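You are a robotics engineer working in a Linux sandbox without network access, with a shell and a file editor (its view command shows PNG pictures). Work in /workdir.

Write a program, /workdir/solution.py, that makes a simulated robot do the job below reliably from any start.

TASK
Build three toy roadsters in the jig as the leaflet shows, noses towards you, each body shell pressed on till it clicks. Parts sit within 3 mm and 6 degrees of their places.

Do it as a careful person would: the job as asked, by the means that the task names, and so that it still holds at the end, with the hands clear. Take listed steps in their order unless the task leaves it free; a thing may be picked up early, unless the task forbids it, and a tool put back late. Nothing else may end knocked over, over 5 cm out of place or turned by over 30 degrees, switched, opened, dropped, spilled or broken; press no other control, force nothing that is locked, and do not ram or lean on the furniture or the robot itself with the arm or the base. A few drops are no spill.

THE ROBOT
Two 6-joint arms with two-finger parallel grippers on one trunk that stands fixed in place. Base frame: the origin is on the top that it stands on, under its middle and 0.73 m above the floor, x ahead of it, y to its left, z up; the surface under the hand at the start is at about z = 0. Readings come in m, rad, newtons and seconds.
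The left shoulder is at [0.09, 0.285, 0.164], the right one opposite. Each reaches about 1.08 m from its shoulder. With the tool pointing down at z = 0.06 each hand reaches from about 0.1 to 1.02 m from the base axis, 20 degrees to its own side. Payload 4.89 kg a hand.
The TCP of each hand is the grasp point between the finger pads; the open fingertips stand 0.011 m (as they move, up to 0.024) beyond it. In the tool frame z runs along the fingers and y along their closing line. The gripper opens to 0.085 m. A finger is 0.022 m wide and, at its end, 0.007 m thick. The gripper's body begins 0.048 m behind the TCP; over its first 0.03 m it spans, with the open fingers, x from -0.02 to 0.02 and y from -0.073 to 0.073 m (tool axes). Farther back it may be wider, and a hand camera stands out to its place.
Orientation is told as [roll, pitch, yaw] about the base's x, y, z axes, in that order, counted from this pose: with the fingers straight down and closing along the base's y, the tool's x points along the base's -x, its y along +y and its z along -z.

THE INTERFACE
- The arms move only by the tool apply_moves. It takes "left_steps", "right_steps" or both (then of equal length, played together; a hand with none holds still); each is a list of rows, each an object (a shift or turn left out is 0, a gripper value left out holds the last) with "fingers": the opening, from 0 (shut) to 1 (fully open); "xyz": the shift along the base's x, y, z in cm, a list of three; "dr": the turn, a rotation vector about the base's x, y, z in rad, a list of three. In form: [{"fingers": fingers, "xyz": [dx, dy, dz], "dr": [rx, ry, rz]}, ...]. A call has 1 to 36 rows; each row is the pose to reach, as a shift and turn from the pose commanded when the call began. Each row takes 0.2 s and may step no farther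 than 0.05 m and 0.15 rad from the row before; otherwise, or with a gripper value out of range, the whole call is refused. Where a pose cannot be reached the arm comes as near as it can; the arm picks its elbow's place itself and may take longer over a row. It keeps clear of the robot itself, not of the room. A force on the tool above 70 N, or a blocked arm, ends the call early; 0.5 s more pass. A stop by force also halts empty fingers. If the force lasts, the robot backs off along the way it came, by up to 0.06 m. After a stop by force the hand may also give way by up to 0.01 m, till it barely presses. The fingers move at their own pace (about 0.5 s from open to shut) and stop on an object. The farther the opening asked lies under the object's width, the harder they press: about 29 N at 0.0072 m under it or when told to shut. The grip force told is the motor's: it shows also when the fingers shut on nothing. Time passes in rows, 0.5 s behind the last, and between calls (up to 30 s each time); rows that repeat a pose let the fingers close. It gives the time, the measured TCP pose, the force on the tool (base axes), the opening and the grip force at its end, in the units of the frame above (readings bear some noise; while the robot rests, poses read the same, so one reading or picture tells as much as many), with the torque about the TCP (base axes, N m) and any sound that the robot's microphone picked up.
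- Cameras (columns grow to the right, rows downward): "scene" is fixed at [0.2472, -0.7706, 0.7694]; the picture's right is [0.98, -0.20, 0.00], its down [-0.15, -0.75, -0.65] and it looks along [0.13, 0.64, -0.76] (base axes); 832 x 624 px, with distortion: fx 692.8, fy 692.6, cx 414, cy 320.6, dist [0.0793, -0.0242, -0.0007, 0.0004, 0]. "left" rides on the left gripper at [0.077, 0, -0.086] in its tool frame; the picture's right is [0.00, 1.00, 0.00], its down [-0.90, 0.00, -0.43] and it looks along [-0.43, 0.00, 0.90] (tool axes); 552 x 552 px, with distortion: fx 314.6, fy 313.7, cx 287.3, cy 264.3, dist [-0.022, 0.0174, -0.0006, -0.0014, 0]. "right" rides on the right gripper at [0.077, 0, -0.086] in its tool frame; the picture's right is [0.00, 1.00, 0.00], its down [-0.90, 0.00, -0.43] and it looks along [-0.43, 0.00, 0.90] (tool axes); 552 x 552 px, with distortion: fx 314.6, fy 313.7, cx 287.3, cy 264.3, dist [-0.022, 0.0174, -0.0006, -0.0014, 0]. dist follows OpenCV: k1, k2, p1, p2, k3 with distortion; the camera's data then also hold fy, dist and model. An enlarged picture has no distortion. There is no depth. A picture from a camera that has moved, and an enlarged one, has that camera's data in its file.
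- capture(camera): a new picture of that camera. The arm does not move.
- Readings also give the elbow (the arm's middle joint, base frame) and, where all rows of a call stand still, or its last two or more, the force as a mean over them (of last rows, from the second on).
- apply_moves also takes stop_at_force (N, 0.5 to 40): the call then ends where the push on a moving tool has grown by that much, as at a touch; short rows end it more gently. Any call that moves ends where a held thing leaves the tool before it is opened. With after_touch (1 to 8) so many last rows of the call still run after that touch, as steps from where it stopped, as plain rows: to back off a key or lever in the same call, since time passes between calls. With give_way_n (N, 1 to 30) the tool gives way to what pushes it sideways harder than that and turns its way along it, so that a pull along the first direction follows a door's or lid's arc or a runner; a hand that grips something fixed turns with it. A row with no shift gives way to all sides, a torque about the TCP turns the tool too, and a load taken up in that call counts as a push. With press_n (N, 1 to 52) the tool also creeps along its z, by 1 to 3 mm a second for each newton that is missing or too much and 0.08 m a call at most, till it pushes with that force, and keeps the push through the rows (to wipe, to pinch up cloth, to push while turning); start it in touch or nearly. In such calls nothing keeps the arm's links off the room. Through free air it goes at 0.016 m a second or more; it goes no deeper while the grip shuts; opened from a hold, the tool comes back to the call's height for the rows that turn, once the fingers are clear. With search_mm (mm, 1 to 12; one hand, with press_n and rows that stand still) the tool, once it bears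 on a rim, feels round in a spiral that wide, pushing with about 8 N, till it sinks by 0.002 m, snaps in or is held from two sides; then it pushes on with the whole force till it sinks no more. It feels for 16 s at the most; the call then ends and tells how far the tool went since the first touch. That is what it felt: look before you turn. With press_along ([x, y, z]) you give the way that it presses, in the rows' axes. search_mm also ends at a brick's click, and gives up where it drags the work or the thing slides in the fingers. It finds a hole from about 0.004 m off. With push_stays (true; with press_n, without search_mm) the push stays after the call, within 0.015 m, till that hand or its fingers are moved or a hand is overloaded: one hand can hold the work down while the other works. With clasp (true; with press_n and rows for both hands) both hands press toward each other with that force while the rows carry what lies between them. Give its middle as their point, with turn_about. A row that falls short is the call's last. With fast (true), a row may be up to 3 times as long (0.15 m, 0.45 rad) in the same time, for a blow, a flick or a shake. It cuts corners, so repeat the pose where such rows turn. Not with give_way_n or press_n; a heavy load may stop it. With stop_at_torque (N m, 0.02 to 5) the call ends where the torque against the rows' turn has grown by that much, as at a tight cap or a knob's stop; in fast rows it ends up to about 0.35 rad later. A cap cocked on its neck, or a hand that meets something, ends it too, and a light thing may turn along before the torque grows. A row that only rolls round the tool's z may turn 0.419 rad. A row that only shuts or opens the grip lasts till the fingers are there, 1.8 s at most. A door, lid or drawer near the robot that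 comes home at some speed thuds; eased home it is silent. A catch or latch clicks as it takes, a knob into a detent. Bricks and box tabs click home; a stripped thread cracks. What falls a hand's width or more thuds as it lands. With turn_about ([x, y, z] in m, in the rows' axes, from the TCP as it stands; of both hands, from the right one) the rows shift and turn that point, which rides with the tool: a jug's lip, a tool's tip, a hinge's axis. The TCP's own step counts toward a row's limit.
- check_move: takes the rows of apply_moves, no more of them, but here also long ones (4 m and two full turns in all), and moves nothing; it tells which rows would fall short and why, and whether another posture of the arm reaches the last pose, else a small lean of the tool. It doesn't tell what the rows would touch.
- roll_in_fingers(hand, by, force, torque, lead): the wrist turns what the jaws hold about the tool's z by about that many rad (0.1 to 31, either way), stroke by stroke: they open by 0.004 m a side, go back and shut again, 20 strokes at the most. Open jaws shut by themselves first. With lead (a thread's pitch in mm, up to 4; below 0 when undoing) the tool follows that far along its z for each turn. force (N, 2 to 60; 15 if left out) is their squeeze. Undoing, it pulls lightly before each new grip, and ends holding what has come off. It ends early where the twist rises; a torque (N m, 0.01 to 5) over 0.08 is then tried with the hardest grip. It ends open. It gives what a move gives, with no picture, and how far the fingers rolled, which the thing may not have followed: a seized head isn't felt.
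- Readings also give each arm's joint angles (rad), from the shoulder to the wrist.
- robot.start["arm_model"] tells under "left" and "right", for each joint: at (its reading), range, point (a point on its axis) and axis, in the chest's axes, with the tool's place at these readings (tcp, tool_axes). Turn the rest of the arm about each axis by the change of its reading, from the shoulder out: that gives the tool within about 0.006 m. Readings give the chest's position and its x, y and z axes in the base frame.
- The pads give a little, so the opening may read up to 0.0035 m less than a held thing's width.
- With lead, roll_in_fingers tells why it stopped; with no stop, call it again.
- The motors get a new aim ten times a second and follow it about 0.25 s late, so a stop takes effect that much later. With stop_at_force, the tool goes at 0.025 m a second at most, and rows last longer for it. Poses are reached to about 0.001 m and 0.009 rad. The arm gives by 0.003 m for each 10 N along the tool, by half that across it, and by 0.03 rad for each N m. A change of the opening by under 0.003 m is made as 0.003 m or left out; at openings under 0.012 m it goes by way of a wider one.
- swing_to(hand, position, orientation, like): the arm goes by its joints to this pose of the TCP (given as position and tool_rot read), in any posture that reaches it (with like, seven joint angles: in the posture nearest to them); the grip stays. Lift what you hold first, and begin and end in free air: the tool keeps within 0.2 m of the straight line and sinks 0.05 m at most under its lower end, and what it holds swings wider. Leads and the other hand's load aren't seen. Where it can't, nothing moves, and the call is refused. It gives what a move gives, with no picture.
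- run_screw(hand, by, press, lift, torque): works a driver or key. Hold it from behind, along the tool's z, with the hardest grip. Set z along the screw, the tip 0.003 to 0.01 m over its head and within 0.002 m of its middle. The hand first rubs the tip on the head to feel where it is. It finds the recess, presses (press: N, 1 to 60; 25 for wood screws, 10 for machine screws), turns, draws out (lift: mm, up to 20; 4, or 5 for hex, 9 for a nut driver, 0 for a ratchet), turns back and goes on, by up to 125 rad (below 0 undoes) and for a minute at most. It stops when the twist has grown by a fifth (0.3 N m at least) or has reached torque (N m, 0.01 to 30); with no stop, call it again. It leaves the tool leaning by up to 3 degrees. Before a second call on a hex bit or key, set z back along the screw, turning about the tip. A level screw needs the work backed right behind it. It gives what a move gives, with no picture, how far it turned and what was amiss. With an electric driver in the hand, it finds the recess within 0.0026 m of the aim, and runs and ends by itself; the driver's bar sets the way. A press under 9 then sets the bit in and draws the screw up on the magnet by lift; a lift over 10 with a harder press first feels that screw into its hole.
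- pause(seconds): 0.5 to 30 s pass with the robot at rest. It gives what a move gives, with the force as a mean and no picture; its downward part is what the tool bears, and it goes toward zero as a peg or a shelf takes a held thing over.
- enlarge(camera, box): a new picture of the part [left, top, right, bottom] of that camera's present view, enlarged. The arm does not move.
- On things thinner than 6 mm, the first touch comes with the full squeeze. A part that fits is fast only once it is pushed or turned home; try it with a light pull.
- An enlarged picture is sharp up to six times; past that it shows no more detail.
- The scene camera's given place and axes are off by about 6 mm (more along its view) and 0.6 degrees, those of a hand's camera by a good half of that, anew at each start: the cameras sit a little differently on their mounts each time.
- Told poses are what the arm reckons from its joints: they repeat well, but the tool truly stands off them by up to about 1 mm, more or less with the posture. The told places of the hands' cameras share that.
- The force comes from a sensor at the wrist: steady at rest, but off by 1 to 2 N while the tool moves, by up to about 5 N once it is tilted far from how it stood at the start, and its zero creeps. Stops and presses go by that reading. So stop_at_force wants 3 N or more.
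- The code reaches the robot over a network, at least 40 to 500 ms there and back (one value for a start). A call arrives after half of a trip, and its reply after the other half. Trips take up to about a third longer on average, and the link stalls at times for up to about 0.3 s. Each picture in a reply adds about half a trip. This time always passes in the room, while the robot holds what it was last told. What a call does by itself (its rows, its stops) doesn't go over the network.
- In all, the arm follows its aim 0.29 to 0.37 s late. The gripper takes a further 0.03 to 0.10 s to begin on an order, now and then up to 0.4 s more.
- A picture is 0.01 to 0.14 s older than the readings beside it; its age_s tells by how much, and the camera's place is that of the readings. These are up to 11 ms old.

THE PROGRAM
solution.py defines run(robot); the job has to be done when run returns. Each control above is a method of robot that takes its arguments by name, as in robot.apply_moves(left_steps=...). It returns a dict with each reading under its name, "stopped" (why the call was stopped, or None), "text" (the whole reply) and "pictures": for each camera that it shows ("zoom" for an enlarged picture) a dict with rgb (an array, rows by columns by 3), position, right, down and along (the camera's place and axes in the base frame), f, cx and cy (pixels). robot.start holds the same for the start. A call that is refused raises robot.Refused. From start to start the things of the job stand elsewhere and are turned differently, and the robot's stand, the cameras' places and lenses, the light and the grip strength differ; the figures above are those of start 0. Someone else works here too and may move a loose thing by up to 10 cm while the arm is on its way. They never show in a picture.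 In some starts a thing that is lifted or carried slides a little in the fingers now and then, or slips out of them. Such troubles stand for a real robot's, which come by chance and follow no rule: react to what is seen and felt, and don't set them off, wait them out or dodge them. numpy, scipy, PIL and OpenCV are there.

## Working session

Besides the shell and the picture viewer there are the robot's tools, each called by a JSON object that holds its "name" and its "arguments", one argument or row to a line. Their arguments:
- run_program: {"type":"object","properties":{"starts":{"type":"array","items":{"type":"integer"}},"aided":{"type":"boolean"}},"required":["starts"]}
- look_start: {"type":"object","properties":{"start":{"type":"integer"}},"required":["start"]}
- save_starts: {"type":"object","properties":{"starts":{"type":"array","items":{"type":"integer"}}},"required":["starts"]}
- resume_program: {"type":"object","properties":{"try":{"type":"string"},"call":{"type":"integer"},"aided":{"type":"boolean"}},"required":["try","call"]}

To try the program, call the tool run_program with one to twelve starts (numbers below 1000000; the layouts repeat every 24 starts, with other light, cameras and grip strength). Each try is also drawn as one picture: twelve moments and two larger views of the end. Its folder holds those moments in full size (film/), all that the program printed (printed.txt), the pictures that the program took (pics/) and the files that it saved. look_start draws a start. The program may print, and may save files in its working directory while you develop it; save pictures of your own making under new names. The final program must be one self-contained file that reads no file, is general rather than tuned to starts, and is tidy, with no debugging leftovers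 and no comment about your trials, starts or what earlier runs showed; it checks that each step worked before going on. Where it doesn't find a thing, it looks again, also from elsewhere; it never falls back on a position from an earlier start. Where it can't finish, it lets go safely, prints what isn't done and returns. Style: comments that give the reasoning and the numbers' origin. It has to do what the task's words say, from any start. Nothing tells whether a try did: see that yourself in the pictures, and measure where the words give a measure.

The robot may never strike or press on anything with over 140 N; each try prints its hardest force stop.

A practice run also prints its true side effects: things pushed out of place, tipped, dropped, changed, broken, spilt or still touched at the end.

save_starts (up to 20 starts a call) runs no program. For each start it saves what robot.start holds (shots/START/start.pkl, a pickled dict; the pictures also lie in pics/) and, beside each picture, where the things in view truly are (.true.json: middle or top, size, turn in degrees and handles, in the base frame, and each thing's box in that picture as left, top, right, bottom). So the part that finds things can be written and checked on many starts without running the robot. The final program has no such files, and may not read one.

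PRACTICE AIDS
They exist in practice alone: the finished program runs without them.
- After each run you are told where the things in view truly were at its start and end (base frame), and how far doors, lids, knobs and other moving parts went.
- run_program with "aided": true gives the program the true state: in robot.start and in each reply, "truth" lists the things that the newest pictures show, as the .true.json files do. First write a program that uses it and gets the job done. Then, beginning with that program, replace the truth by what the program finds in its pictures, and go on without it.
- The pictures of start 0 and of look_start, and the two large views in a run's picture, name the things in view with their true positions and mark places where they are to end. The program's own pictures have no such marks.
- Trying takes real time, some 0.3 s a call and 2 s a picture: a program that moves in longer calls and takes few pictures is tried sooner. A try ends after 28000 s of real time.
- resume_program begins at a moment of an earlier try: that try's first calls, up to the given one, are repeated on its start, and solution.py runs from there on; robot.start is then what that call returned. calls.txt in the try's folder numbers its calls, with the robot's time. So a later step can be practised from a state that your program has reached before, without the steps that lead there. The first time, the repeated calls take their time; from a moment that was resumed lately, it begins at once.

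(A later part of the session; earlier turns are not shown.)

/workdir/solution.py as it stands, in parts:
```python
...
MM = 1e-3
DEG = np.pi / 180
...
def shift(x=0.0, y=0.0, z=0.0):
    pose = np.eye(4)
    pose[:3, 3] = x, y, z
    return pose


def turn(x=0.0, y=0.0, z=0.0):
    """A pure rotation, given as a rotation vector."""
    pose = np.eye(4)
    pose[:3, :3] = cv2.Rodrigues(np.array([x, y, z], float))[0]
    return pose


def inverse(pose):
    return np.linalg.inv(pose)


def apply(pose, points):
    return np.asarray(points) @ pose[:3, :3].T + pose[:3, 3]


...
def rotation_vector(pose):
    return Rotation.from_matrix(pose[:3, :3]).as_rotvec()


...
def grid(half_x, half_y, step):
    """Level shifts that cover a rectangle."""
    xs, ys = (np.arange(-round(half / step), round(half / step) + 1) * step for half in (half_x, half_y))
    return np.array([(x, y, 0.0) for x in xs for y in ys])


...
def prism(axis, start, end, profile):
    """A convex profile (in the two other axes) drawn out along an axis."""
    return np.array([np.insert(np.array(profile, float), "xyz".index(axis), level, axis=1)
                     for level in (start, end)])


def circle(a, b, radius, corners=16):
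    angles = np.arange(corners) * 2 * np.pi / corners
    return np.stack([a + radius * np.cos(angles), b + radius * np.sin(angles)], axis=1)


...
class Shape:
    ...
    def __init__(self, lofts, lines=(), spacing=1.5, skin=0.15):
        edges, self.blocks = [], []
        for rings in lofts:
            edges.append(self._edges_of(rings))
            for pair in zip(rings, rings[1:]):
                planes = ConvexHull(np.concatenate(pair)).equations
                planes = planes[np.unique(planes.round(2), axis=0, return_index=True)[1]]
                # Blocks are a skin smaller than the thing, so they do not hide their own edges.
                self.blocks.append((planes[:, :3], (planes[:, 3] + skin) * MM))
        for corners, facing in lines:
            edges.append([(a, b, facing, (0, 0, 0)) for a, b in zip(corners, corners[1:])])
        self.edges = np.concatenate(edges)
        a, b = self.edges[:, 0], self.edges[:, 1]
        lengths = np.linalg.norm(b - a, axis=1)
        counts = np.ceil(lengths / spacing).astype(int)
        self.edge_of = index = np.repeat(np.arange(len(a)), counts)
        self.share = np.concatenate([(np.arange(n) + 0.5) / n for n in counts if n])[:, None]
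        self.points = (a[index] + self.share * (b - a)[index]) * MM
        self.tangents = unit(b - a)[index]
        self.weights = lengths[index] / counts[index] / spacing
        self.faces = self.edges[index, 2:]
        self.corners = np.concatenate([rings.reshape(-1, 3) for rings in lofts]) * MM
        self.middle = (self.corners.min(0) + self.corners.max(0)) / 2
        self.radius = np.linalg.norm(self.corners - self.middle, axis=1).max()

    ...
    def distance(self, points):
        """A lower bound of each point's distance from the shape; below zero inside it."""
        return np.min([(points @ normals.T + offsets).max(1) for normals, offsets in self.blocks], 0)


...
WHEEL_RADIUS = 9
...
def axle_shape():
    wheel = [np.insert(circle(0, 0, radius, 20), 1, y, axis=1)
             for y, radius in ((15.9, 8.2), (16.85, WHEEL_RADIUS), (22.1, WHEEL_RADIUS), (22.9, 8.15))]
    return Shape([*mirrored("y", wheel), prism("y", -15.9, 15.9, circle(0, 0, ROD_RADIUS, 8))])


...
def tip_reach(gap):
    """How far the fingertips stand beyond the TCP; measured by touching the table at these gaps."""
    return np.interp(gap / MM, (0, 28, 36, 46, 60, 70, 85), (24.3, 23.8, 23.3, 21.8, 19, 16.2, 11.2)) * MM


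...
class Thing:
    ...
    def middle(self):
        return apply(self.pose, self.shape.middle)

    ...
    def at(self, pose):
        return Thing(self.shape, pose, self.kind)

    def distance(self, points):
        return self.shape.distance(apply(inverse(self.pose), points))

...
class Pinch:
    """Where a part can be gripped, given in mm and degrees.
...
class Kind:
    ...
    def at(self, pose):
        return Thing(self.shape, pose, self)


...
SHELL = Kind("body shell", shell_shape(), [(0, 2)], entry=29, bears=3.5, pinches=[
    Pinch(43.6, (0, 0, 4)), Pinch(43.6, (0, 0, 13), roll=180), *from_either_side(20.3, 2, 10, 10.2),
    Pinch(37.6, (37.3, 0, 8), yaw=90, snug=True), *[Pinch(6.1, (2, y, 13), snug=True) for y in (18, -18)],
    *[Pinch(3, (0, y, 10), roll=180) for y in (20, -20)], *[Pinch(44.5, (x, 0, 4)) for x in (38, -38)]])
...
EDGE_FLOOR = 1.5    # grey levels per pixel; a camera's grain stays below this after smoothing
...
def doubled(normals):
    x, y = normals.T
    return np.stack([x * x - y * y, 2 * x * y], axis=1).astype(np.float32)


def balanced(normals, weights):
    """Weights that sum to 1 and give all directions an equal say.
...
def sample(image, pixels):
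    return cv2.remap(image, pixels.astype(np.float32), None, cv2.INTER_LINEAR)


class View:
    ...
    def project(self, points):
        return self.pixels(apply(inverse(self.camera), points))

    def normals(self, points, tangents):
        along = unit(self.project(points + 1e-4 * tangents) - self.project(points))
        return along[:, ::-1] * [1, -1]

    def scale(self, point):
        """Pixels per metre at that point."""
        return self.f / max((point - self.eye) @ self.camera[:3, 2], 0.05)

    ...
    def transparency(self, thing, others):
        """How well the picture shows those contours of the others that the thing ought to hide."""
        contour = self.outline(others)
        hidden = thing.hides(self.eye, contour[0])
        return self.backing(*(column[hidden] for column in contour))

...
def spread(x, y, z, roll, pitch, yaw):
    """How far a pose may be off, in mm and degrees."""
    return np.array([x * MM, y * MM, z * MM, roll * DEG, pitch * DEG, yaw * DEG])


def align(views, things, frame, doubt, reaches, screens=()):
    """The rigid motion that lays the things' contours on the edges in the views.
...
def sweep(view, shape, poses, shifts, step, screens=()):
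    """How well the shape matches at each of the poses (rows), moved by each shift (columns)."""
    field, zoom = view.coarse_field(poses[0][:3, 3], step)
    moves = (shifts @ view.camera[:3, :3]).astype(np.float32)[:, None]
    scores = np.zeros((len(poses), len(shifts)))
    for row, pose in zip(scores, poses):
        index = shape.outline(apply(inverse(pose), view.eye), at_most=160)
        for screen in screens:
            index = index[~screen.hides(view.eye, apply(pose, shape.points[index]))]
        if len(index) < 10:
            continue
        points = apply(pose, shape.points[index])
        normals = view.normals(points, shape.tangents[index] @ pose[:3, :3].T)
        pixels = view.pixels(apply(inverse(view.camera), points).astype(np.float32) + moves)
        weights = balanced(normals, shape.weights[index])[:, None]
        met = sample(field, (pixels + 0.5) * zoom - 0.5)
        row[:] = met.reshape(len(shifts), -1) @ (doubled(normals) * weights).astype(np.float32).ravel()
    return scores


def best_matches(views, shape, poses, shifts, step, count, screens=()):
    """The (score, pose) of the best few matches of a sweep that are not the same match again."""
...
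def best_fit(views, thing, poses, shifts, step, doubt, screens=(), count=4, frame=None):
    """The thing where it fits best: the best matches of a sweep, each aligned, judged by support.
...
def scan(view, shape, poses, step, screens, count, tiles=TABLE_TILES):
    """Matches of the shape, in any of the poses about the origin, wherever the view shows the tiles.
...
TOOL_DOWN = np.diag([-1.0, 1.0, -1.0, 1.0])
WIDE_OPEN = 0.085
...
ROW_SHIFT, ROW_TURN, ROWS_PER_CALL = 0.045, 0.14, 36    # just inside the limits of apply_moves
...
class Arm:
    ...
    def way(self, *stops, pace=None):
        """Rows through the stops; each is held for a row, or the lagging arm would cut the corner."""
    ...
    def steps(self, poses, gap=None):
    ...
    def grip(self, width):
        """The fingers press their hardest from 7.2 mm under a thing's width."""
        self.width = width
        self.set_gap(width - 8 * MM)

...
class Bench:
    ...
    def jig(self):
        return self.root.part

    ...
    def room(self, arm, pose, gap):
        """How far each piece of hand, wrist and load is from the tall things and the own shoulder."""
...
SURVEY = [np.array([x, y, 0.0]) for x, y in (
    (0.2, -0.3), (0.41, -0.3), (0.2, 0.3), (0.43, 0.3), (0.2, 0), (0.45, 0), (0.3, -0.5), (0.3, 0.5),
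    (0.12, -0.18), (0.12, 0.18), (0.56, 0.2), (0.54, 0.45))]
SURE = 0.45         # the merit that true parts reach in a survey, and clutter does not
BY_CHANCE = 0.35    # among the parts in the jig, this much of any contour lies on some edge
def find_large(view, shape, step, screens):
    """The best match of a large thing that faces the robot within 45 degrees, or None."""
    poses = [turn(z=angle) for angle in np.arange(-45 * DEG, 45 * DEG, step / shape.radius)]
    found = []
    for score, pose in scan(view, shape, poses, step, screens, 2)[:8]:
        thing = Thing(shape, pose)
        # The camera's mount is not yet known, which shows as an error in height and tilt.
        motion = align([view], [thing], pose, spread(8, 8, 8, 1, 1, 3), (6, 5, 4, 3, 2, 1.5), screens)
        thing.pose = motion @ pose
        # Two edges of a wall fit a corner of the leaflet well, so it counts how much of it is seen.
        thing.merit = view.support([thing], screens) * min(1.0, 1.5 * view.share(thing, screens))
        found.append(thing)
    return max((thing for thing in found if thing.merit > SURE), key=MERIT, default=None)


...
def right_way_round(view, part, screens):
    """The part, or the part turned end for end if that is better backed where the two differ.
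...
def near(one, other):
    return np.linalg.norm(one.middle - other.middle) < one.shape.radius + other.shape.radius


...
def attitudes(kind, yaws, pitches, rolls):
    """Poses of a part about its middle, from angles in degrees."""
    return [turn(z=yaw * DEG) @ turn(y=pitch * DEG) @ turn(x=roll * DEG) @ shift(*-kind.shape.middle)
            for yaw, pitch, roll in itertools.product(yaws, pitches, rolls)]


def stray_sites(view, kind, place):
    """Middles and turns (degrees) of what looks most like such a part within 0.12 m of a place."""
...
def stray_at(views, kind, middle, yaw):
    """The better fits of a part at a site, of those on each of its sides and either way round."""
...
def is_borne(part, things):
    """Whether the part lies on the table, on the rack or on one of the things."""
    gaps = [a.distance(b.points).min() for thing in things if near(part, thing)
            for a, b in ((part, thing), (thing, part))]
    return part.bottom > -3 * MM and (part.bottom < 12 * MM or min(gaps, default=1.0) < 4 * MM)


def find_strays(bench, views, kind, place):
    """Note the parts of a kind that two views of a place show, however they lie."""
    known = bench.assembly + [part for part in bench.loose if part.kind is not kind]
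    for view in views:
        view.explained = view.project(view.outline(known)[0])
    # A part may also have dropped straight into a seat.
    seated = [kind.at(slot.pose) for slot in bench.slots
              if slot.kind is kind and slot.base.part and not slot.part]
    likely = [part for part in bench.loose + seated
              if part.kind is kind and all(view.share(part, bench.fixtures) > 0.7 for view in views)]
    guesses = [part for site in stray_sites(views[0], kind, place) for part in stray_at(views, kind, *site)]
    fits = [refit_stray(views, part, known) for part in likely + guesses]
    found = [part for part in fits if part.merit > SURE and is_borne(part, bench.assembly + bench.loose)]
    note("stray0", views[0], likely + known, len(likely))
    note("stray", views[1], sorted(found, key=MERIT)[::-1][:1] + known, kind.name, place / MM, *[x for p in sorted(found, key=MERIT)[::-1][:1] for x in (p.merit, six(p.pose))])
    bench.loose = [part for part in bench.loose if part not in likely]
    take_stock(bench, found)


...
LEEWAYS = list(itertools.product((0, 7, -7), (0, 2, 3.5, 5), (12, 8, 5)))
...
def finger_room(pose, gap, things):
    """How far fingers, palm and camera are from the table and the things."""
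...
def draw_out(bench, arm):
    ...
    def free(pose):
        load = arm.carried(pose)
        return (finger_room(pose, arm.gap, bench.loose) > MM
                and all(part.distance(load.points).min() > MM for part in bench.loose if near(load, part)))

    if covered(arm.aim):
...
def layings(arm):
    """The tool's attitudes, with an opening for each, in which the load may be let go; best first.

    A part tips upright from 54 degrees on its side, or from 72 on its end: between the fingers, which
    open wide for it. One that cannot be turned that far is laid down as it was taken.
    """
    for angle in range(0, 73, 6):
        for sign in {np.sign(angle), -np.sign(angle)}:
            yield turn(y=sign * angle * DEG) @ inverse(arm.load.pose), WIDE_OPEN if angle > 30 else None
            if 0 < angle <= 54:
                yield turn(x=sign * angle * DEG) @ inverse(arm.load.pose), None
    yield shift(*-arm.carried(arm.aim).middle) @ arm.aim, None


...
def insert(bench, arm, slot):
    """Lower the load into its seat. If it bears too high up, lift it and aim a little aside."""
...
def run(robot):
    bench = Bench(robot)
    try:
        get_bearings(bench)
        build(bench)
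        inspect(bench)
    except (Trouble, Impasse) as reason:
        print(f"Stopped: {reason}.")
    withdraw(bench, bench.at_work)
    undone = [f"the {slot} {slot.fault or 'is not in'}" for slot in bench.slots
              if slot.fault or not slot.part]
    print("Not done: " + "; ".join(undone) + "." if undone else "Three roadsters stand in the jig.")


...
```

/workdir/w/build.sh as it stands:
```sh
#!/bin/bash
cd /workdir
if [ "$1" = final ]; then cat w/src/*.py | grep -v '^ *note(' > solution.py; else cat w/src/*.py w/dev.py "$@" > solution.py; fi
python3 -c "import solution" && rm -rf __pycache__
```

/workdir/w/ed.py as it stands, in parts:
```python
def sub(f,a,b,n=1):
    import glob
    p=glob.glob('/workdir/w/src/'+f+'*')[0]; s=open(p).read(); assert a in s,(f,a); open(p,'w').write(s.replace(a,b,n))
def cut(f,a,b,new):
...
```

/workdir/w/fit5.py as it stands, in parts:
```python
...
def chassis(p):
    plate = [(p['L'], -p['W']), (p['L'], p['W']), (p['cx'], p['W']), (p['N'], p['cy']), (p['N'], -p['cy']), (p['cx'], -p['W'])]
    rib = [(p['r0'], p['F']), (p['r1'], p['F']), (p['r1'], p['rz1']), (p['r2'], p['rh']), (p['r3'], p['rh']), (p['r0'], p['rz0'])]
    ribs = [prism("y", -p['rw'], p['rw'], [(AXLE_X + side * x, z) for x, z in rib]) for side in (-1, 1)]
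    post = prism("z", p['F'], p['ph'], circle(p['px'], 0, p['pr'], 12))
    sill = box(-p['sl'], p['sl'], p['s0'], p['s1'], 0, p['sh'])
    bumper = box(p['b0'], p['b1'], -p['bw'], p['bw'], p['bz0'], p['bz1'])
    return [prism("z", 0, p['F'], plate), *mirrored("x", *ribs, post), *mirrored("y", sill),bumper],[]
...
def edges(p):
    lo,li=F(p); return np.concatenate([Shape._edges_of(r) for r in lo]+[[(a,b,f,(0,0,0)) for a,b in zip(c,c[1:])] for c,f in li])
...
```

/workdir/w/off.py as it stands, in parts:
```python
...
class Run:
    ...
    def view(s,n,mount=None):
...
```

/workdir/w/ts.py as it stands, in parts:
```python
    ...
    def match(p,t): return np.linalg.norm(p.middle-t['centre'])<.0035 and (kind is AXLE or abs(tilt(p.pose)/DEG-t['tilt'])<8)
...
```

```bash
cd /workdir; cp -r w/src w/src_019; for f in w/src/*.py; do awk -v f=$(basename $f) 'length > 100 && !/^ *note\(/ {print f":"NR": "length}' $f; done | wc -l; which black ruff yapf autopep8 flake8 pylint; python3 - <<'E'
import ast,re,collections
src=''.join(l for f in sorted(__import__('glob').glob('w/src/*.py')) for l in open(f) if not re.match(r' *note\(',l))
t=ast.parse(src)
names=collections.Counter(re.findall(r'[A-Za-z_]\w*',re.sub(r'#.*','',re.sub(r'""".*?"""','',src,flags=re.S))))
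for n in ast.walk(t):
    if isinstance(n,(ast.FunctionDef,ast.ClassDef)) and names[n.name]<2: print('unused def',n.name)
    if isinstance(n,ast.Attribute) and isinstance(n.ctx,ast.Store) and names[n.attr]<2: print('unused attr',n.attr)
for n in t.body:
    if isinstance(n,ast.Assign):
        for m in ast.walk(n.targets[0]):
            if isinstance(m,ast.Name) and names[m.id]<2: print('unused const',m.id)
for f in ast.walk(t):
    if isinstance(f,ast.FunctionDef):
        st={m.id for m in ast.walk(f) if isinstance(m,ast.Name) and isinstance(m.ctx,ast.Store)}|{a.arg for a in f.args.args}
        ld={m.id for m in ast.walk(f) if isinstance(m,ast.Name) and isinstance(m.ctx,ast.Load)}
        if st-ld-{'_','self'}: print(f.name,st-ld-{'_','self'})
E
for f in w/src/*.py; do awk -v f=$(basename $f | cut -c1-2) 'length > 100 && !/^ *note\(/ {print f":"NR":"$0}' $f; done
```

```text
68
unused def run
unused def __str__
unused attr edge_of
find_large {'score'}
10:69:    xs, ys = (np.arange(-round(half / step), round(half / step) + 1) * step for half in (half_x, half_y))
10:171:        return np.min([(points @ normals.T + offsets).max(1) for normals, offsets in self.blocks], 0)
20:34:    plate = [(50.9, -14.7), (50.9, 14.7), (-43.2, 14.7), (-50.9, 8.8), (-50.9, -8.8), (-43.2, -14.7)]
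20:46:             for y, radius in ((15.9, 8.2), (16.85, WHEEL_RADIUS), (22.1, WHEEL_RADIUS), (22.9, 8.15))]
20:63:        (-33, 22.25, 19.5), (-18, 21.35, 20.45), (0, 20.95, 20.4), (18, 21.45, 20.8), (33, 22.25, 21.5),
20:67:    body = np.array([[(x, width * y, height * z) for y, z in section] for x, width, height in stations])
20:68:    screen = prism("y", -15.8, 15.8, [(-19.85, 20.3), (-18.35, 20.3), (-15.15, 28.5), (-16.65, 28.2)])
20:91:    lines = [([up * slope + (0, y, 0) for y, up in line], np.cross(slope, (0, 1, 0))) for line in prints]
20:115:    return np.interp(gap / MM, (0, 28, 36, 46, 60, 70, 85), (24.3, 23.8, 23.3, 21.8, 19, 16.2, 11.2)) * MM
20:183:        self.seats = [shift(x * MM, 0, z * MM) for x, z in seats]   # on the chassis; its own: the nest
20:212:    Pinch(37.6, (37.3, 0, 8), yaw=90, snug=True), *[Pinch(6.1, (2, y, 13), snug=True) for y in (18, -18)],
20:213:    *[Pinch(3, (0, y, 10), roll=180) for y in (20, -20)], *[Pinch(44.5, (x, 0, 4)) for x in (38, -38)]])
30:75:        """Which points are within the picture and behind neither the hand nor any of the screens."""
30:100:        """For each contour point: its normal, and the offset (px) and strength of an edge along it."""
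30:104:        across = sample(self.field, self.project(points)[:, None] + steps[:, None] * normals[:, None])
30:172:            slopes = np.stack([((view.project(apply(probe, points)) - pixels) * normals).sum(1) / 1e-5
30:175:            weights = weights * np.minimum(strengths / (4 * EDGE_FLOOR), 1) / (noise ** 2 + offsets ** 2)
30:199:        row[:] = met.reshape(len(shifts), -1) @ (doubled(normals) * weights).astype(np.float32).ravel()
30:226:        motion = align(views, [thing.at(pose)], pose if frame is None else frame, doubt, reaches, screens)
30:234:    """Matches of the shape, in any of the poses about the origin, wherever the view shows the tiles.
30:249:            matches += best_matches([view], shape, [shift(*centre) @ pose for pose in poses], shifts,
40:36:    """The tool, drawn as nearly upward as it can go without a pad moving toward what it straddles."""
40:56:        self.base = np.add(robot.start["chest position"], robot.start["arm_model"][name]["point"][0])
40:117:        a, b = (np.concatenate([pose[:3, 3], [yaw], rotation_vector(turn(z=-yaw) @ pose @ TOOL_DOWN)])
40:119:        rows = int(max(np.linalg.norm((b - a)[:3]) / pace, np.linalg.norm((b - a)[3:]) / ROW_TURN)) + 1
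40:124:        """Rows through the stops; each is held for a row, or the lagging arm would cut the corner."""
40:140:        return {self.name + "_steps": [{"xyz": (100 * change[:3]).tolist(), "dr": change[3:].tolist(),
50:25:        self.searched = 0   # how many places have been searched since a part for it was last in hand
50:82:        """How far each piece of hand, wrist and load is from the tall things and the own shoulder."""
50:99:        """Lists of stops that lead up, across and down to the goal in free air; short ones first."""
50:150:        """Aim the arm's camera at the point; gives whether one of these turns and leans allows it."""
60:7:    (0.2, -0.3), (0.41, -0.3), (0.2, 0.3), (0.43, 0.3), (0.2, 0), (0.45, 0), (0.3, -0.5), (0.3, 0.5),
60:20:        motion = align([view], [thing], pose, spread(8, 8, 8, 1, 1, 3), (6, 5, 4, 3, 2, 1.5), screens)
60:83:        seen = best_fit([view], jig, poses, grid(0.016, 0.016, 2 * MM), 2.5 * MM, spread(6, 6, 6, 2, 2, 2))
60:99:    The jig is screwed down, but the arm's errors vary with its posture; a chassis has 0.6 mm of play.
60:130:    shifts = np.concatenate([grid(0.006, 0.006, 1.5 * MM) + depth * MM * ray for depth in range(-6, 7, 3)])
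60:146:    apart = cdist(*(view.project(points) for points, _, _ in contours)) > MM * view.scale(part.middle)
60:190:        solid = [thing for thing in bench.assembly if part.kind is not SHELL or thing.kind in (None, SHELL)]
60:213:    return [turn(z=yaw * DEG) @ turn(y=pitch * DEG) @ turn(x=roll * DEG) @ shift(*-kind.shape.middle)
60:235:    # The second view tells how far up the first one's ray it is: from the table to a roadster's top.
60:237:    shifts = np.concatenate([grid(0.003, 0.003, 0.003) + height * MM * rise for height in range(0, 37, 3)])
60:241:        poses = attitudes(kind, yaw + flip + np.array([-4, 0, 4]), (0,) if round_ else range(-24, 25, 12),
60:243:        poses = [shift(*middle - (middle[2] + kind.at(pose).bottom) * rise) @ pose for pose in poses]
60:250:    """An axle is the same however it has rolled; this gives the one whose z points most nearly up."""
60:263:        part.merit -= max(0.0, np.mean([view.transparency(part, screens) for view in views]) - BY_CHANCE)
60:283:              if part.kind is kind and all(view.share(part, bench.fixtures) > 0.7 for view in views)]
60:284:    guesses = [part for site in stray_sites(views[0], kind, place) for part in stray_at(views, kind, *site)]
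60:286:    found = [part for part in fits if part.merit > SURE and is_borne(part, bench.assembly + bench.loose)]
60:294:    """Empty the slots whose parts have been knocked out; a part that is in keeps those under it in."""
60:308:    """Look closely, from above and from 30 degrees aside, at a place where a part may have fallen."""
70:6:SEEN = 0.55     # from close by, a true fit has a support of 0.65 to 0.9, and one 1 mm off under 0.55
70:35:    pinches, leeways = (part.kind.pinches, LEEWAYS) if seat is None else (part.kind.pinches[:1], LEEWAYS[:6])
70:48:                if not (aside and pinch.snug) and finger_room(part.pose @ eased, gap, neighbours) > MM:
70:49:                    # The right slant counts most; then room to spare, a short reach, and keeping on.
70:66:        return grip.cost + 3 * sum((np.abs(change) < spread(6, 6, 6, 6, 6, 6)).all() for change in changes)
70:68:    fallen = [part for part in bench.loose if bench.jig.distance(part.corners * (1, 1, 0)).min() < MM]
70:91:    searches += [functools.partial(seek_strays, bench, slot.kind, place) for place in nests + SURVEY]
70:115:        # The grip was chosen for the old pose: it stands if little has changed and it still has room.
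70:148:    """If an arm's base overhangs the load, slide it out low over the table by the shortest free way."""
70:156:                and all(part.distance(load.points).min() > MM for part in bench.loose if near(load, part)))
70:174:    # The pads hold it about 6 mm behind their tips. An axle held by its ends turns without showing it.
70:205:    A part tips upright from 54 degrees on its side, or from 72 on its end: between the fingers, which
70:210:            yield turn(y=sign * angle * DEG) @ inverse(arm.load.pose), WIDE_OPEN if angle > 30 else None
70:283:    """Press down, harder each time, till there are more clicks than that; push fits take 6 to 24 N."""
70:299:    seated = best_fit([view], part, [slot.pose], grid(0.002, 0.002, MM), MM, doubt * (1, 1, 0.4, 1, 1, 1), screens)
70:301:    part = right_way_round(view, raised_ if raised_.merit > seated.merit + 0.04 else seated, screens)
70:348:    """Empty the hand, and look how things lie where it was emptied or where something went wrong."""
70:384:            if seen.merit < SURE or np.linalg.norm(miss[:3]) > 3 * MM or np.linalg.norm(miss[3:]) > 6 * DEG:which: no black in (/usr/local/sbin:/usr/local/bin:/usr/sbin:/usr/bin:/sbin:/bin)
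which: no ruff in (/usr/local/sbin:/usr/local/bin:/usr/sbin:/usr/bin:/sbin:/bin)
which: no yapf in (/usr/local/sbin:/usr/local/bin:/usr/sbin:/usr/bin:/sbin:/bin)
which: no autopep8 in (/usr/local/sbin:/usr/local/bin:/usr/sbin:/usr/bin:/sbin:/bin)
which: no flake8 in (/usr/local/sbin:/usr/local/bin:/usr/sbin:/usr/bin:/sbin:/bin)
which: no pylint in (/usr/local/sbin:/usr/local/bin:/usr/sbin:/usr/bin:/sbin:/bin)
```

```bash
cd /workdir; cat w/ed.py; cat > w/tidy1.py <<'E'
import sys; sys.path.insert(0,'/workdir/w')
from ed import sub
# ---- 10
sub('10','''    xs, ys = (np.arange(-round(half / step), round(half / step) + 1) * step for half in (half_x, half_y))
''','''    xs, ys = (np.arange(-n, n + 1) * step for n in (round(half_x / step), round(half_y / step)))
''')
sub('10','''        return np.min([(points @ normals.T + offsets).max(1) for normals, offsets in self.blocks], 0)
''','''        heights = [points @ normals.T + offsets for normals, offsets in self.blocks]
        return np.min([height.max(1) for height in heights], axis=0)
''')
sub('10','''        self.edges = np.concatenate(edges)
        a, b = self.edges[:, 0], self.edges[:, 1]
''','''        edges = np.concatenate(edges)
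        a, b = edges[:, 0], edges[:, 1]
''')
sub('10','''        self.edge_of = index = np.repeat(np.arange(len(a)), counts)
        self.share = np.concatenate([(np.arange(n) + 0.5) / n for n in counts if n])[:, None]
        self.points = (a[index] + self.share * (b - a)[index]) * MM
''','''        index = np.repeat(np.arange(len(a)), counts)
        share = np.concatenate([(np.arange(n) + 0.5) / n for n in counts if n])[:, None]
        self.points = (a[index] + share * (b - a)[index]) * MM
''')
sub('10','self.faces = self.edges[index, 2:]','self.faces = edges[index, 2:]')
# ---- 20
sub('20','''    plate = [(50.9, -14.7), (50.9, 14.7), (-43.2, 14.7), (-50.9, 8.8), (-50.9, -8.8), (-43.2, -14.7)]
''','''    plate = [(50.9, 14.7), (-43.2, 14.7), (-50.9, 8.8),
             (-50.9, -8.8), (-43.2, -14.7), (50.9, -14.7)]
''')
sub('20','''    wheel = [np.insert(circle(0, 0, radius, 20), 1, y, axis=1)
             for y, radius in ((15.9, 8.2), (16.85, WHEEL_RADIUS), (22.1, WHEEL_RADIUS), (22.9, 8.15))]
''','''    tyre = (15.9, 8.2), (16.85, WHEEL_RADIUS), (22.1, WHEEL_RADIUS), (22.9, 8.15)
    wheel = [np.insert(circle(0, 0, radius, 20), 1, y, axis=1) for y, radius in tyre]
''')
sub('20','''        (-33, 22.25, 19.5), (-18, 21.35, 20.45), (0, 20.95, 20.4), (18, 21.45, 20.8), (33, 22.25, 21.5),
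        (46, 21.9, 20.35), (54.15, 20, 18.85), (56.05, 15.9, 16.1)]
''','''        (-33, 22.25, 19.5), (-18, 21.35, 20.45), (0, 20.95, 20.4), (18, 21.45, 20.8),
        (33, 22.25, 21.5), (46, 21.9, 20.35), (54.15, 20, 18.85), (56.05, 15.9, 16.1)]
''')
sub('20','''    body = np.array([[(x, width * y, height * z) for y, z in section] for x, width, height in stations])
    screen = prism("y", -15.8, 15.8, [(-19.85, 20.3), (-18.35, 20.3), (-15.15, 28.5), (-16.65, 28.2)])
''','''    body = np.array([[(x, width * y, height * z) for y, z in section]
                     for x, width, height in stations])
    screen = prism("y", -15.8, 15.8,
                   [(-19.85, 20.3), (-18.35, 20.3), (-15.15, 28.5), (-16.65, 28.2)])
''')
sub('20','''    lines = [([up * slope + (0, y, 0) for y, up in line], np.cross(slope, (0, 1, 0))) for line in prints]
''','''    facing = np.cross(slope, (0, 1, 0))
    lines = [([up * slope + (0, y, 0) for y, up in line], facing) for line in prints]
''')
sub('20','''    return np.interp(gap / MM, (0, 28, 36, 46, 60, 70, 85), (24.3, 23.8, 23.3, 21.8, 19, 16.2, 11.2)) * MM
''','''    gaps, reaches = (0, 28, 36, 46, 60, 70, 85), (24.3, 23.8, 23.3, 21.8, 19, 16.2, 11.2)
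    return np.interp(gap / MM, gaps, reaches) * MM
''')
sub('20','''        self.seats = [shift(x * MM, 0, z * MM) for x, z in seats]   # on the chassis; its own: the nest
''','''        # A chassis has its seat in the nest; all other seats are on the chassis.
        self.seats = [shift(x * MM, 0, z * MM) for x, z in seats]
''')
sub('20','''    Pinch(37.6, (37.3, 0, 8), yaw=90, snug=True), *[Pinch(6.1, (2, y, 13), snug=True) for y in (18, -18)],
    *[Pinch(3, (0, y, 10), roll=180) for y in (20, -20)], *[Pinch(44.5, (x, 0, 4)) for x in (38, -38)]])
''','''    Pinch(37.6, (37.3, 0, 8), yaw=90, snug=True),
    *[Pinch(6.1, (2, y, 13), snug=True) for y in (18, -18)],
    *[Pinch(3, (0, y, 10), roll=180) for y in (20, -20)],
    *[Pinch(44.5, (x, 0, 4)) for x in (38, -38)]])
''')
# ---- 30
sub('30','"""Which points are within the picture and behind neither the hand nor any of the screens."""','"""Which points are within the picture, and behind neither the hand nor a screen."""')
sub('30','"""For each contour point: its normal, and the offset (px) and strength of an edge along it."""','"""Per contour point: its normal, and the offset (px) and strength of an edge along it."""')
sub('30','''        across = sample(self.field, self.project(points)[:, None] + steps[:, None] * normals[:, None])
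''','''        pixels = self.project(points)[:, None] + steps[:, None] * normals[:, None]
        across = sample(self.field, pixels)
''')
sub('30','''            slopes = np.stack([((view.project(apply(probe, points)) - pixels) * normals).sum(1) / 1e-5
                               for probe in probes], axis=1)
''','''            slopes = np.stack([((view.project(apply(probe, points)) - pixels) * normals).sum(1)
                               for probe in probes], axis=1) / 1e-5
''')
sub('30','''            weights = weights * np.minimum(strengths / (4 * EDGE_FLOOR), 1) / (noise ** 2 + offsets ** 2)
''','''            weights *= np.minimum(strengths / (4 * EDGE_FLOOR), 1) / (noise ** 2 + offsets ** 2)
''')
sub('30','''        weights = balanced(normals, shape.weights[index])[:, None]
        met = sample(field, (pixels + 0.5) * zoom - 0.5)
        row[:] = met.reshape(len(shifts), -1) @ (doubled(normals) * weights).astype(np.float32).ravel()
''','''        sought = doubled(normals) * balanced(normals, shape.weights[index])[:, None]
        met = sample(field, (pixels + 0.5) * zoom - 0.5)
        row[:] = met.reshape(len(shifts), -1) @ sought.astype(np.float32).ravel()
''')
sub('30','''        motion = align(views, [thing.at(pose)], pose if frame is None else frame, doubt, reaches, screens)
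''','''        axes = pose if frame is None else frame
        motion = align(views, [thing.at(pose)], axes, doubt, reaches, screens)
''')
sub('30','"""Matches of the shape, in any of the poses about the origin, wherever the view shows the tiles.','"""Matches of the shape, in any of the poses about the origin, on the tiles that are in view.')
sub('30','''            matches += best_matches([view], shape, [shift(*centre) @ pose for pose in poses], shifts,
                                    step, count)
''','''            centred = [shift(*centre) @ pose for pose in poses]
            matches += best_matches([view], shape, centred, shifts, step, count)
''')
# ---- 40
sub('40','"""The tool, drawn as nearly upward as it can go without a pad moving toward what it straddles."""','"""The tool, drawn as nearly upward as it can go without a pad nearing what it straddles."""')
sub('40','''        self.base = np.add(robot.start["chest position"], robot.start["arm_model"][name]["point"][0])
''','''        first_joint = robot.start["arm_model"][name]["point"][0]
        self.base = np.add(robot.start["chest position"], first_joint)
''')
sub('40','''        a, b = (np.concatenate([pose[:3, 3], [yaw], rotation_vector(turn(z=-yaw) @ pose @ TOOL_DOWN)])
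''','''        a, b = (np.array([*pose[:3, 3], yaw, *rotation_vector(turn(z=-yaw) @ pose @ TOOL_DOWN)])
''')
sub('40','''        rows = int(max(np.linalg.norm((b - a)[:3]) / pace, np.linalg.norm((b - a)[3:]) / ROW_TURN)) + 1
''','''        length, angle = np.linalg.norm((b - a)[:3]), np.linalg.norm((b - a)[3:])
        rows = int(max(length / pace, angle / ROW_TURN)) + 1
''')
sub('40','"""Rows through the stops; each is held for a row, or the lagging arm would cut the corner."""','"""Rows through the stops; each is held for a row, lest the lagging arm cut the corner."""')
sub('40','''        return {self.name + "_steps": [{"xyz": (100 * change[:3]).tolist(), "dr": change[3:].tolist(),
                                        **fingers} for change in changes]}
''','''        rows = [{"xyz": (100 * change[:3]).tolist(), "dr": change[3:].tolist(), **fingers}
                for change in changes]
        return {self.name + "_steps": rows}
''')
# ---- 50
sub('50','# how many places have been searched since a part for it was last in hand','# the number of places searched since a part for it was last in hand')
sub('50','"""How far each piece of hand, wrist and load is from the tall things and the own shoulder."""','"""How far each piece of hand, wrist and load is from the tall things and the shoulder."""')
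sub('50','"""Lists of stops that lead up, across and down to the goal in free air; short ones first."""','"""Lists of stops that lead up, across and down to the goal in free air; shortest first."""')
sub('50','''"""Aim the arm's camera at the point; gives whether one of these turns and leans allows it."""''','''"""Aim the arm's camera at the point; gives whether any of these turns and leans can."""''')
# ---- 60
sub('60','''    (0.2, -0.3), (0.41, -0.3), (0.2, 0.3), (0.43, 0.3), (0.2, 0), (0.45, 0), (0.3, -0.5), (0.3, 0.5),
    (0.12, -0.18),''','''    (0.2, -0.3), (0.41, -0.3), (0.2, 0.3), (0.43, 0.3), (0.2, 0), (0.45, 0), (0.3, -0.5),
    (0.3, 0.5), (0.12, -0.18),''')
sub('60','for score, pose in scan(view, shape, poses, step, screens, 2)[:8]:','for _, pose in scan(view, shape, poses, step, screens, 2)[:8]:')
sub('60','''        motion = align([view], [thing], pose, spread(8, 8, 8, 1, 1, 3), (6, 5, 4, 3, 2, 1.5), screens)
        thing.pose = motion @ pose
''','''        doubt = spread(8, 8, 8, 1, 1, 3)
        thing.pose = align([view], [thing], pose, doubt, (6, 5, 4, 3, 2, 1.5), screens) @ pose
''')
sub('60','''        seen = best_fit([view], jig, poses, grid(0.016, 0.016, 2 * MM), 2.5 * MM, spread(6, 6, 6, 2, 2, 2))
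''','''        seen = best_fit([view], jig, poses, grid(0.016, 0.016, 2 * MM), 2.5 * MM,
                        spread(6, 6, 6, 2, 2, 2))
''')
sub('60','''    The jig is screwed down, but the arm's errors vary with its posture; a chassis has 0.6 mm of play.
''','''    The jig is screwed down, but the arm's errors vary with its posture, and a chassis has 0.6 mm
    of play.
''')
sub('60','''    shifts = np.concatenate([grid(0.006, 0.006, 1.5 * MM) + depth * MM * ray for depth in range(-6, 7, 3)])
''','''    shifts = np.concatenate([grid(0.006, 0.006, 1.5 * MM) + depth * MM * ray
                             for depth in range(-6, 7, 3)])
''')
sub('60','''    apart = cdist(*(view.project(points) for points, _, _ in contours)) > MM * view.scale(part.middle)
''','''    pixels = [view.project(points) for points, _, _ in contours]
    apart = cdist(*pixels) > MM * view.scale(part.middle)
''')
sub('60','''        solid = [thing for thing in bench.assembly if part.kind is not SHELL or thing.kind in (None, SHELL)]
''','''        solid = [thing for thing in bench.assembly
                 if part.kind is not SHELL or thing.kind in (None, SHELL)]
''')
sub('60','''    return [turn(z=yaw * DEG) @ turn(y=pitch * DEG) @ turn(x=roll * DEG) @ shift(*-kind.shape.middle)
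''','''    centred = shift(*-kind.shape.middle)
    return [turn(z=yaw * DEG) @ turn(y=pitch * DEG) @ turn(x=roll * DEG) @ centred
''')
sub('60',"# The second view tells how far up the first one's ray it is: from the table to a roadster's top.","# The second view tells how far up the first one's ray it is, as high as a roadster's top.")
sub('60','''    shifts = np.concatenate([grid(0.003, 0.003, 0.003) + height * MM * rise for height in range(0, 37, 3)])
''','''    shifts = np.concatenate([grid(0.003, 0.003, 0.003) + height * MM * rise
                             for height in range(0, 37, 3)])
''')
sub('60','''        poses = attitudes(kind, yaw + flip + np.array([-4, 0, 4]), (0,) if round_ else range(-24, 25, 12),
                          range(side - 36, side + 37, 18))
        poses = [shift(*middle - (middle[2] + kind.at(pose).bottom) * rise) @ pose for pose in poses]
''','''        poses = attitudes(kind, yaw + flip + np.array([-4, 0, 4]),
                          (0,) if round_ else range(-24, 25, 12), range(side - 36, side + 37, 18))
        poses = [shift(*middle - (middle[2] + kind.at(pose).bottom) * rise) @ pose
                 for pose in poses]
''')
sub('60','"""An axle is the same however it has rolled; this gives the one whose z points most nearly up."""','"""An axle is the same however it has rolled; this gives the one with its z most nearly up."""')
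sub('60','''        part.merit -= max(0.0, np.mean([view.transparency(part, screens) for view in views]) - BY_CHANCE)
''','''        seen_through = np.mean([view.transparency(part, screens) for view in views])
        part.merit -= max(0.0, seen_through - BY_CHANCE)
''')
sub('60','''    likely = [part for part in bench.loose + seated
              if part.kind is kind and all(view.share(part, bench.fixtures) > 0.7 for view in views)]
    guesses = [part for site in stray_sites(views[0], kind, place) for part in stray_at(views, kind, *site)]
''','''    likely = [part for part in bench.loose + seated if part.kind is kind
              and all(view.share(part, bench.fixtures) > 0.7 for view in views)]
    guesses = [part for site in stray_sites(views[0], kind, place)
               for part in stray_at(views, kind, *site)]
''')
sub('60','''    found = [part for part in fits if part.merit > SURE and is_borne(part, bench.assembly + bench.loose)]
''','''    found = [part for part in fits
             if part.merit > SURE and is_borne(part, bench.assembly + bench.loose)]
''')
sub('60','"""Empty the slots whose parts have been knocked out; a part that is in keeps those under it in."""','"""Empty the slots whose parts have been knocked out; a part that is in holds those under it."""')
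sub('60','"""Look closely, from above and from 30 degrees aside, at a place where a part may have fallen."""','"""Look closely, from above and from 30 degrees aside, where a part may have fallen."""')
# ---- 70
sub('70','# from close by, a true fit has a support of 0.65 to 0.9, and one 1 mm off under 0.55','# from close by, a true fit has a support of 0.65 to 0.9; one 1 mm off has less')
sub('70','''    pinches, leeways = (part.kind.pinches, LEEWAYS) if seat is None else (part.kind.pinches[:1], LEEWAYS[:6])
''','''    pinches = part.kind.pinches if seat is None else part.kind.pinches[:1]
    leeways = LEEWAYS if seat is None else LEEWAYS[:6]
''')
sub('70','''                if not (aside and pinch.snug) and finger_room(part.pose @ eased, gap, neighbours) > MM:
                    # The right slant counts most; then room to spare, a short reach, and keeping on.
''','''                if aside and pinch.snug:
                    break
                if finger_room(part.pose @ eased, gap, neighbours) > MM:
                    # The right slant counts most; then room to spare, a short reach, the same arm.
''')
sub('70','''        return grip.cost + 3 * sum((np.abs(change) < spread(6, 6, 6, 6, 6, 6)).all() for change in changes)
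''','''        repeats = sum((np.abs(change) < spread(6, 6, 6, 6, 6, 6)).all() for change in changes)
        return grip.cost + 3 * repeats
''')
sub('70','''    fallen = [part for part in bench.loose if bench.jig.distance(part.corners * (1, 1, 0)).min() < MM]
''','''    fallen = [part for part in bench.loose
              if bench.jig.distance(part.corners * (1, 1, 0)).min() < MM]
''')
sub('70','''    searches += [functools.partial(seek_strays, bench, slot.kind, place) for place in nests + SURVEY]
''','''    searches += [functools.partial(seek_strays, bench, slot.kind, place)
                 for place in nests + SURVEY]
''')
sub('70','# The grip was chosen for the old pose: it stands if little has changed and it still has room.','# The grip was chosen for the old pose: it stands if little has changed and there is room.')
sub('70','''"""If an arm's base overhangs the load, slide it out low over the table by the shortest free way."""''','''"""If an arm's base overhangs the load, draw it out low over the table by the shortest way."""''')
sub('70','''        return (finger_room(pose, arm.gap, bench.loose) > MM
                and all(part.distance(load.points).min() > MM for part in bench.loose if near(load, part)))
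''','''        gaps = [part.distance(load.points).min() for part in bench.loose if near(load, part)]
        return min([finger_room(pose, arm.gap, bench.loose)] + gaps) > MM
''')
sub('70','''    # The pads hold it about 6 mm behind their tips. An axle held by its ends turns without showing it.
    pivot = tool @ shift(z=tip_reach(arm.gap) - 6 * MM)
''','''    # The pads hold it about 6 mm behind their tips.
    pivot = tool @ shift(z=tip_reach(arm.gap) - 6 * MM)
    # An axle that is held by its ends turns without showing it.
''')
sub('70','''    A part tips upright from 54 degrees on its side, or from 72 on its end: between the fingers, which
    open wide for it.''','''    A part tips upright from 54 degrees on its side, or from 72 on its end: between the fingers,
    which open wide for it.''')
sub('70','''        for sign in {np.sign(angle), -np.sign(angle)}:
            yield turn(y=sign * angle * DEG) @ inverse(arm.load.pose), WIDE_OPEN if angle > 30 else None
''','''        gap = WIDE_OPEN if angle > 30 else None
        for sign in (1, -1) if angle else (1,):
            yield turn(y=sign * angle * DEG) @ inverse(arm.load.pose), gap
''')
sub('70','"""Press down, harder each time, till there are more clicks than that; push fits take 6 to 24 N."""','"""Press down, harder each time, till one more click is heard; push fits take 6 to 24 N."""')
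sub('70','''    seated = best_fit([view], part, [slot.pose], grid(0.002, 0.002, MM), MM, doubt * (1, 1, 0.4, 1, 1, 1), screens)
    raised_ = best_fit([view], part, [slot.pose], shifts, MM, doubt, screens)
    part = right_way_round(view, raised_ if raised_.merit > seated.merit + 0.04 else seated, screens)
''','''    seated = best_fit([view], part, [slot.pose], grid(0.002, 0.002, MM), MM,
                      doubt * (1, 1, 0.4, 1, 1, 1), screens)
    proud = best_fit([view], part, [slot.pose], shifts, MM, doubt, screens)
    part = right_way_round(view, proud if proud.merit > seated.merit + 0.04 else seated, screens)
''')
sub('70','"""Empty the hand, and look how things lie where it was emptied or where something went wrong."""','"""Empty the hand, and look how things lie there and wherever something went wrong."""')
sub('70','''            if seen.merit < SURE or np.linalg.norm(miss[:3]) > 3 * MM or np.linalg.norm(miss[3:]) > 6 * DEG:
''','''            offset, angle = np.linalg.norm(miss[:3]), np.linalg.norm(miss[3:])
            if seen.merit < SURE or offset > 3 * MM or angle > 6 * DEG:
''')
sub('70','except (Trouble, Impasse) as reason:','except (Trouble, Impasse, robot.Refused) as reason:')
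E
python3 w/tidy1.py; for f in w/src/*.py; do awk -v f=$(basename $f | cut -c1-2) 'length > 100 && !/^ *note\(/ {print f":"NR":"$0}' $f; done; w/build.sh final; wc solution.py; grep -n note solution.py
```

```text
def sub(f,a,b,n=1):
    import glob
    p=glob.glob('/workdir/w/src/'+f+'*')[0]; s=open(p).read(); assert a in s,(f,a); open(p,'w').write(s.replace(a,b,n))
def cut(f,a,b,new):
    import glob
    p=glob.glob('/workdir/w/src/'+f+'*')[0]; s=open(p).read(); i=s.index(a); j=len(s) if b is None else s.index(b,i); open(p,'w').write(s[:i]+new+s[j:])
 1769 11177 84968 solution.py
1732:    """Look at the finished roadsters, and note any that is off by the task's 3 mm or 6 degrees."""
```

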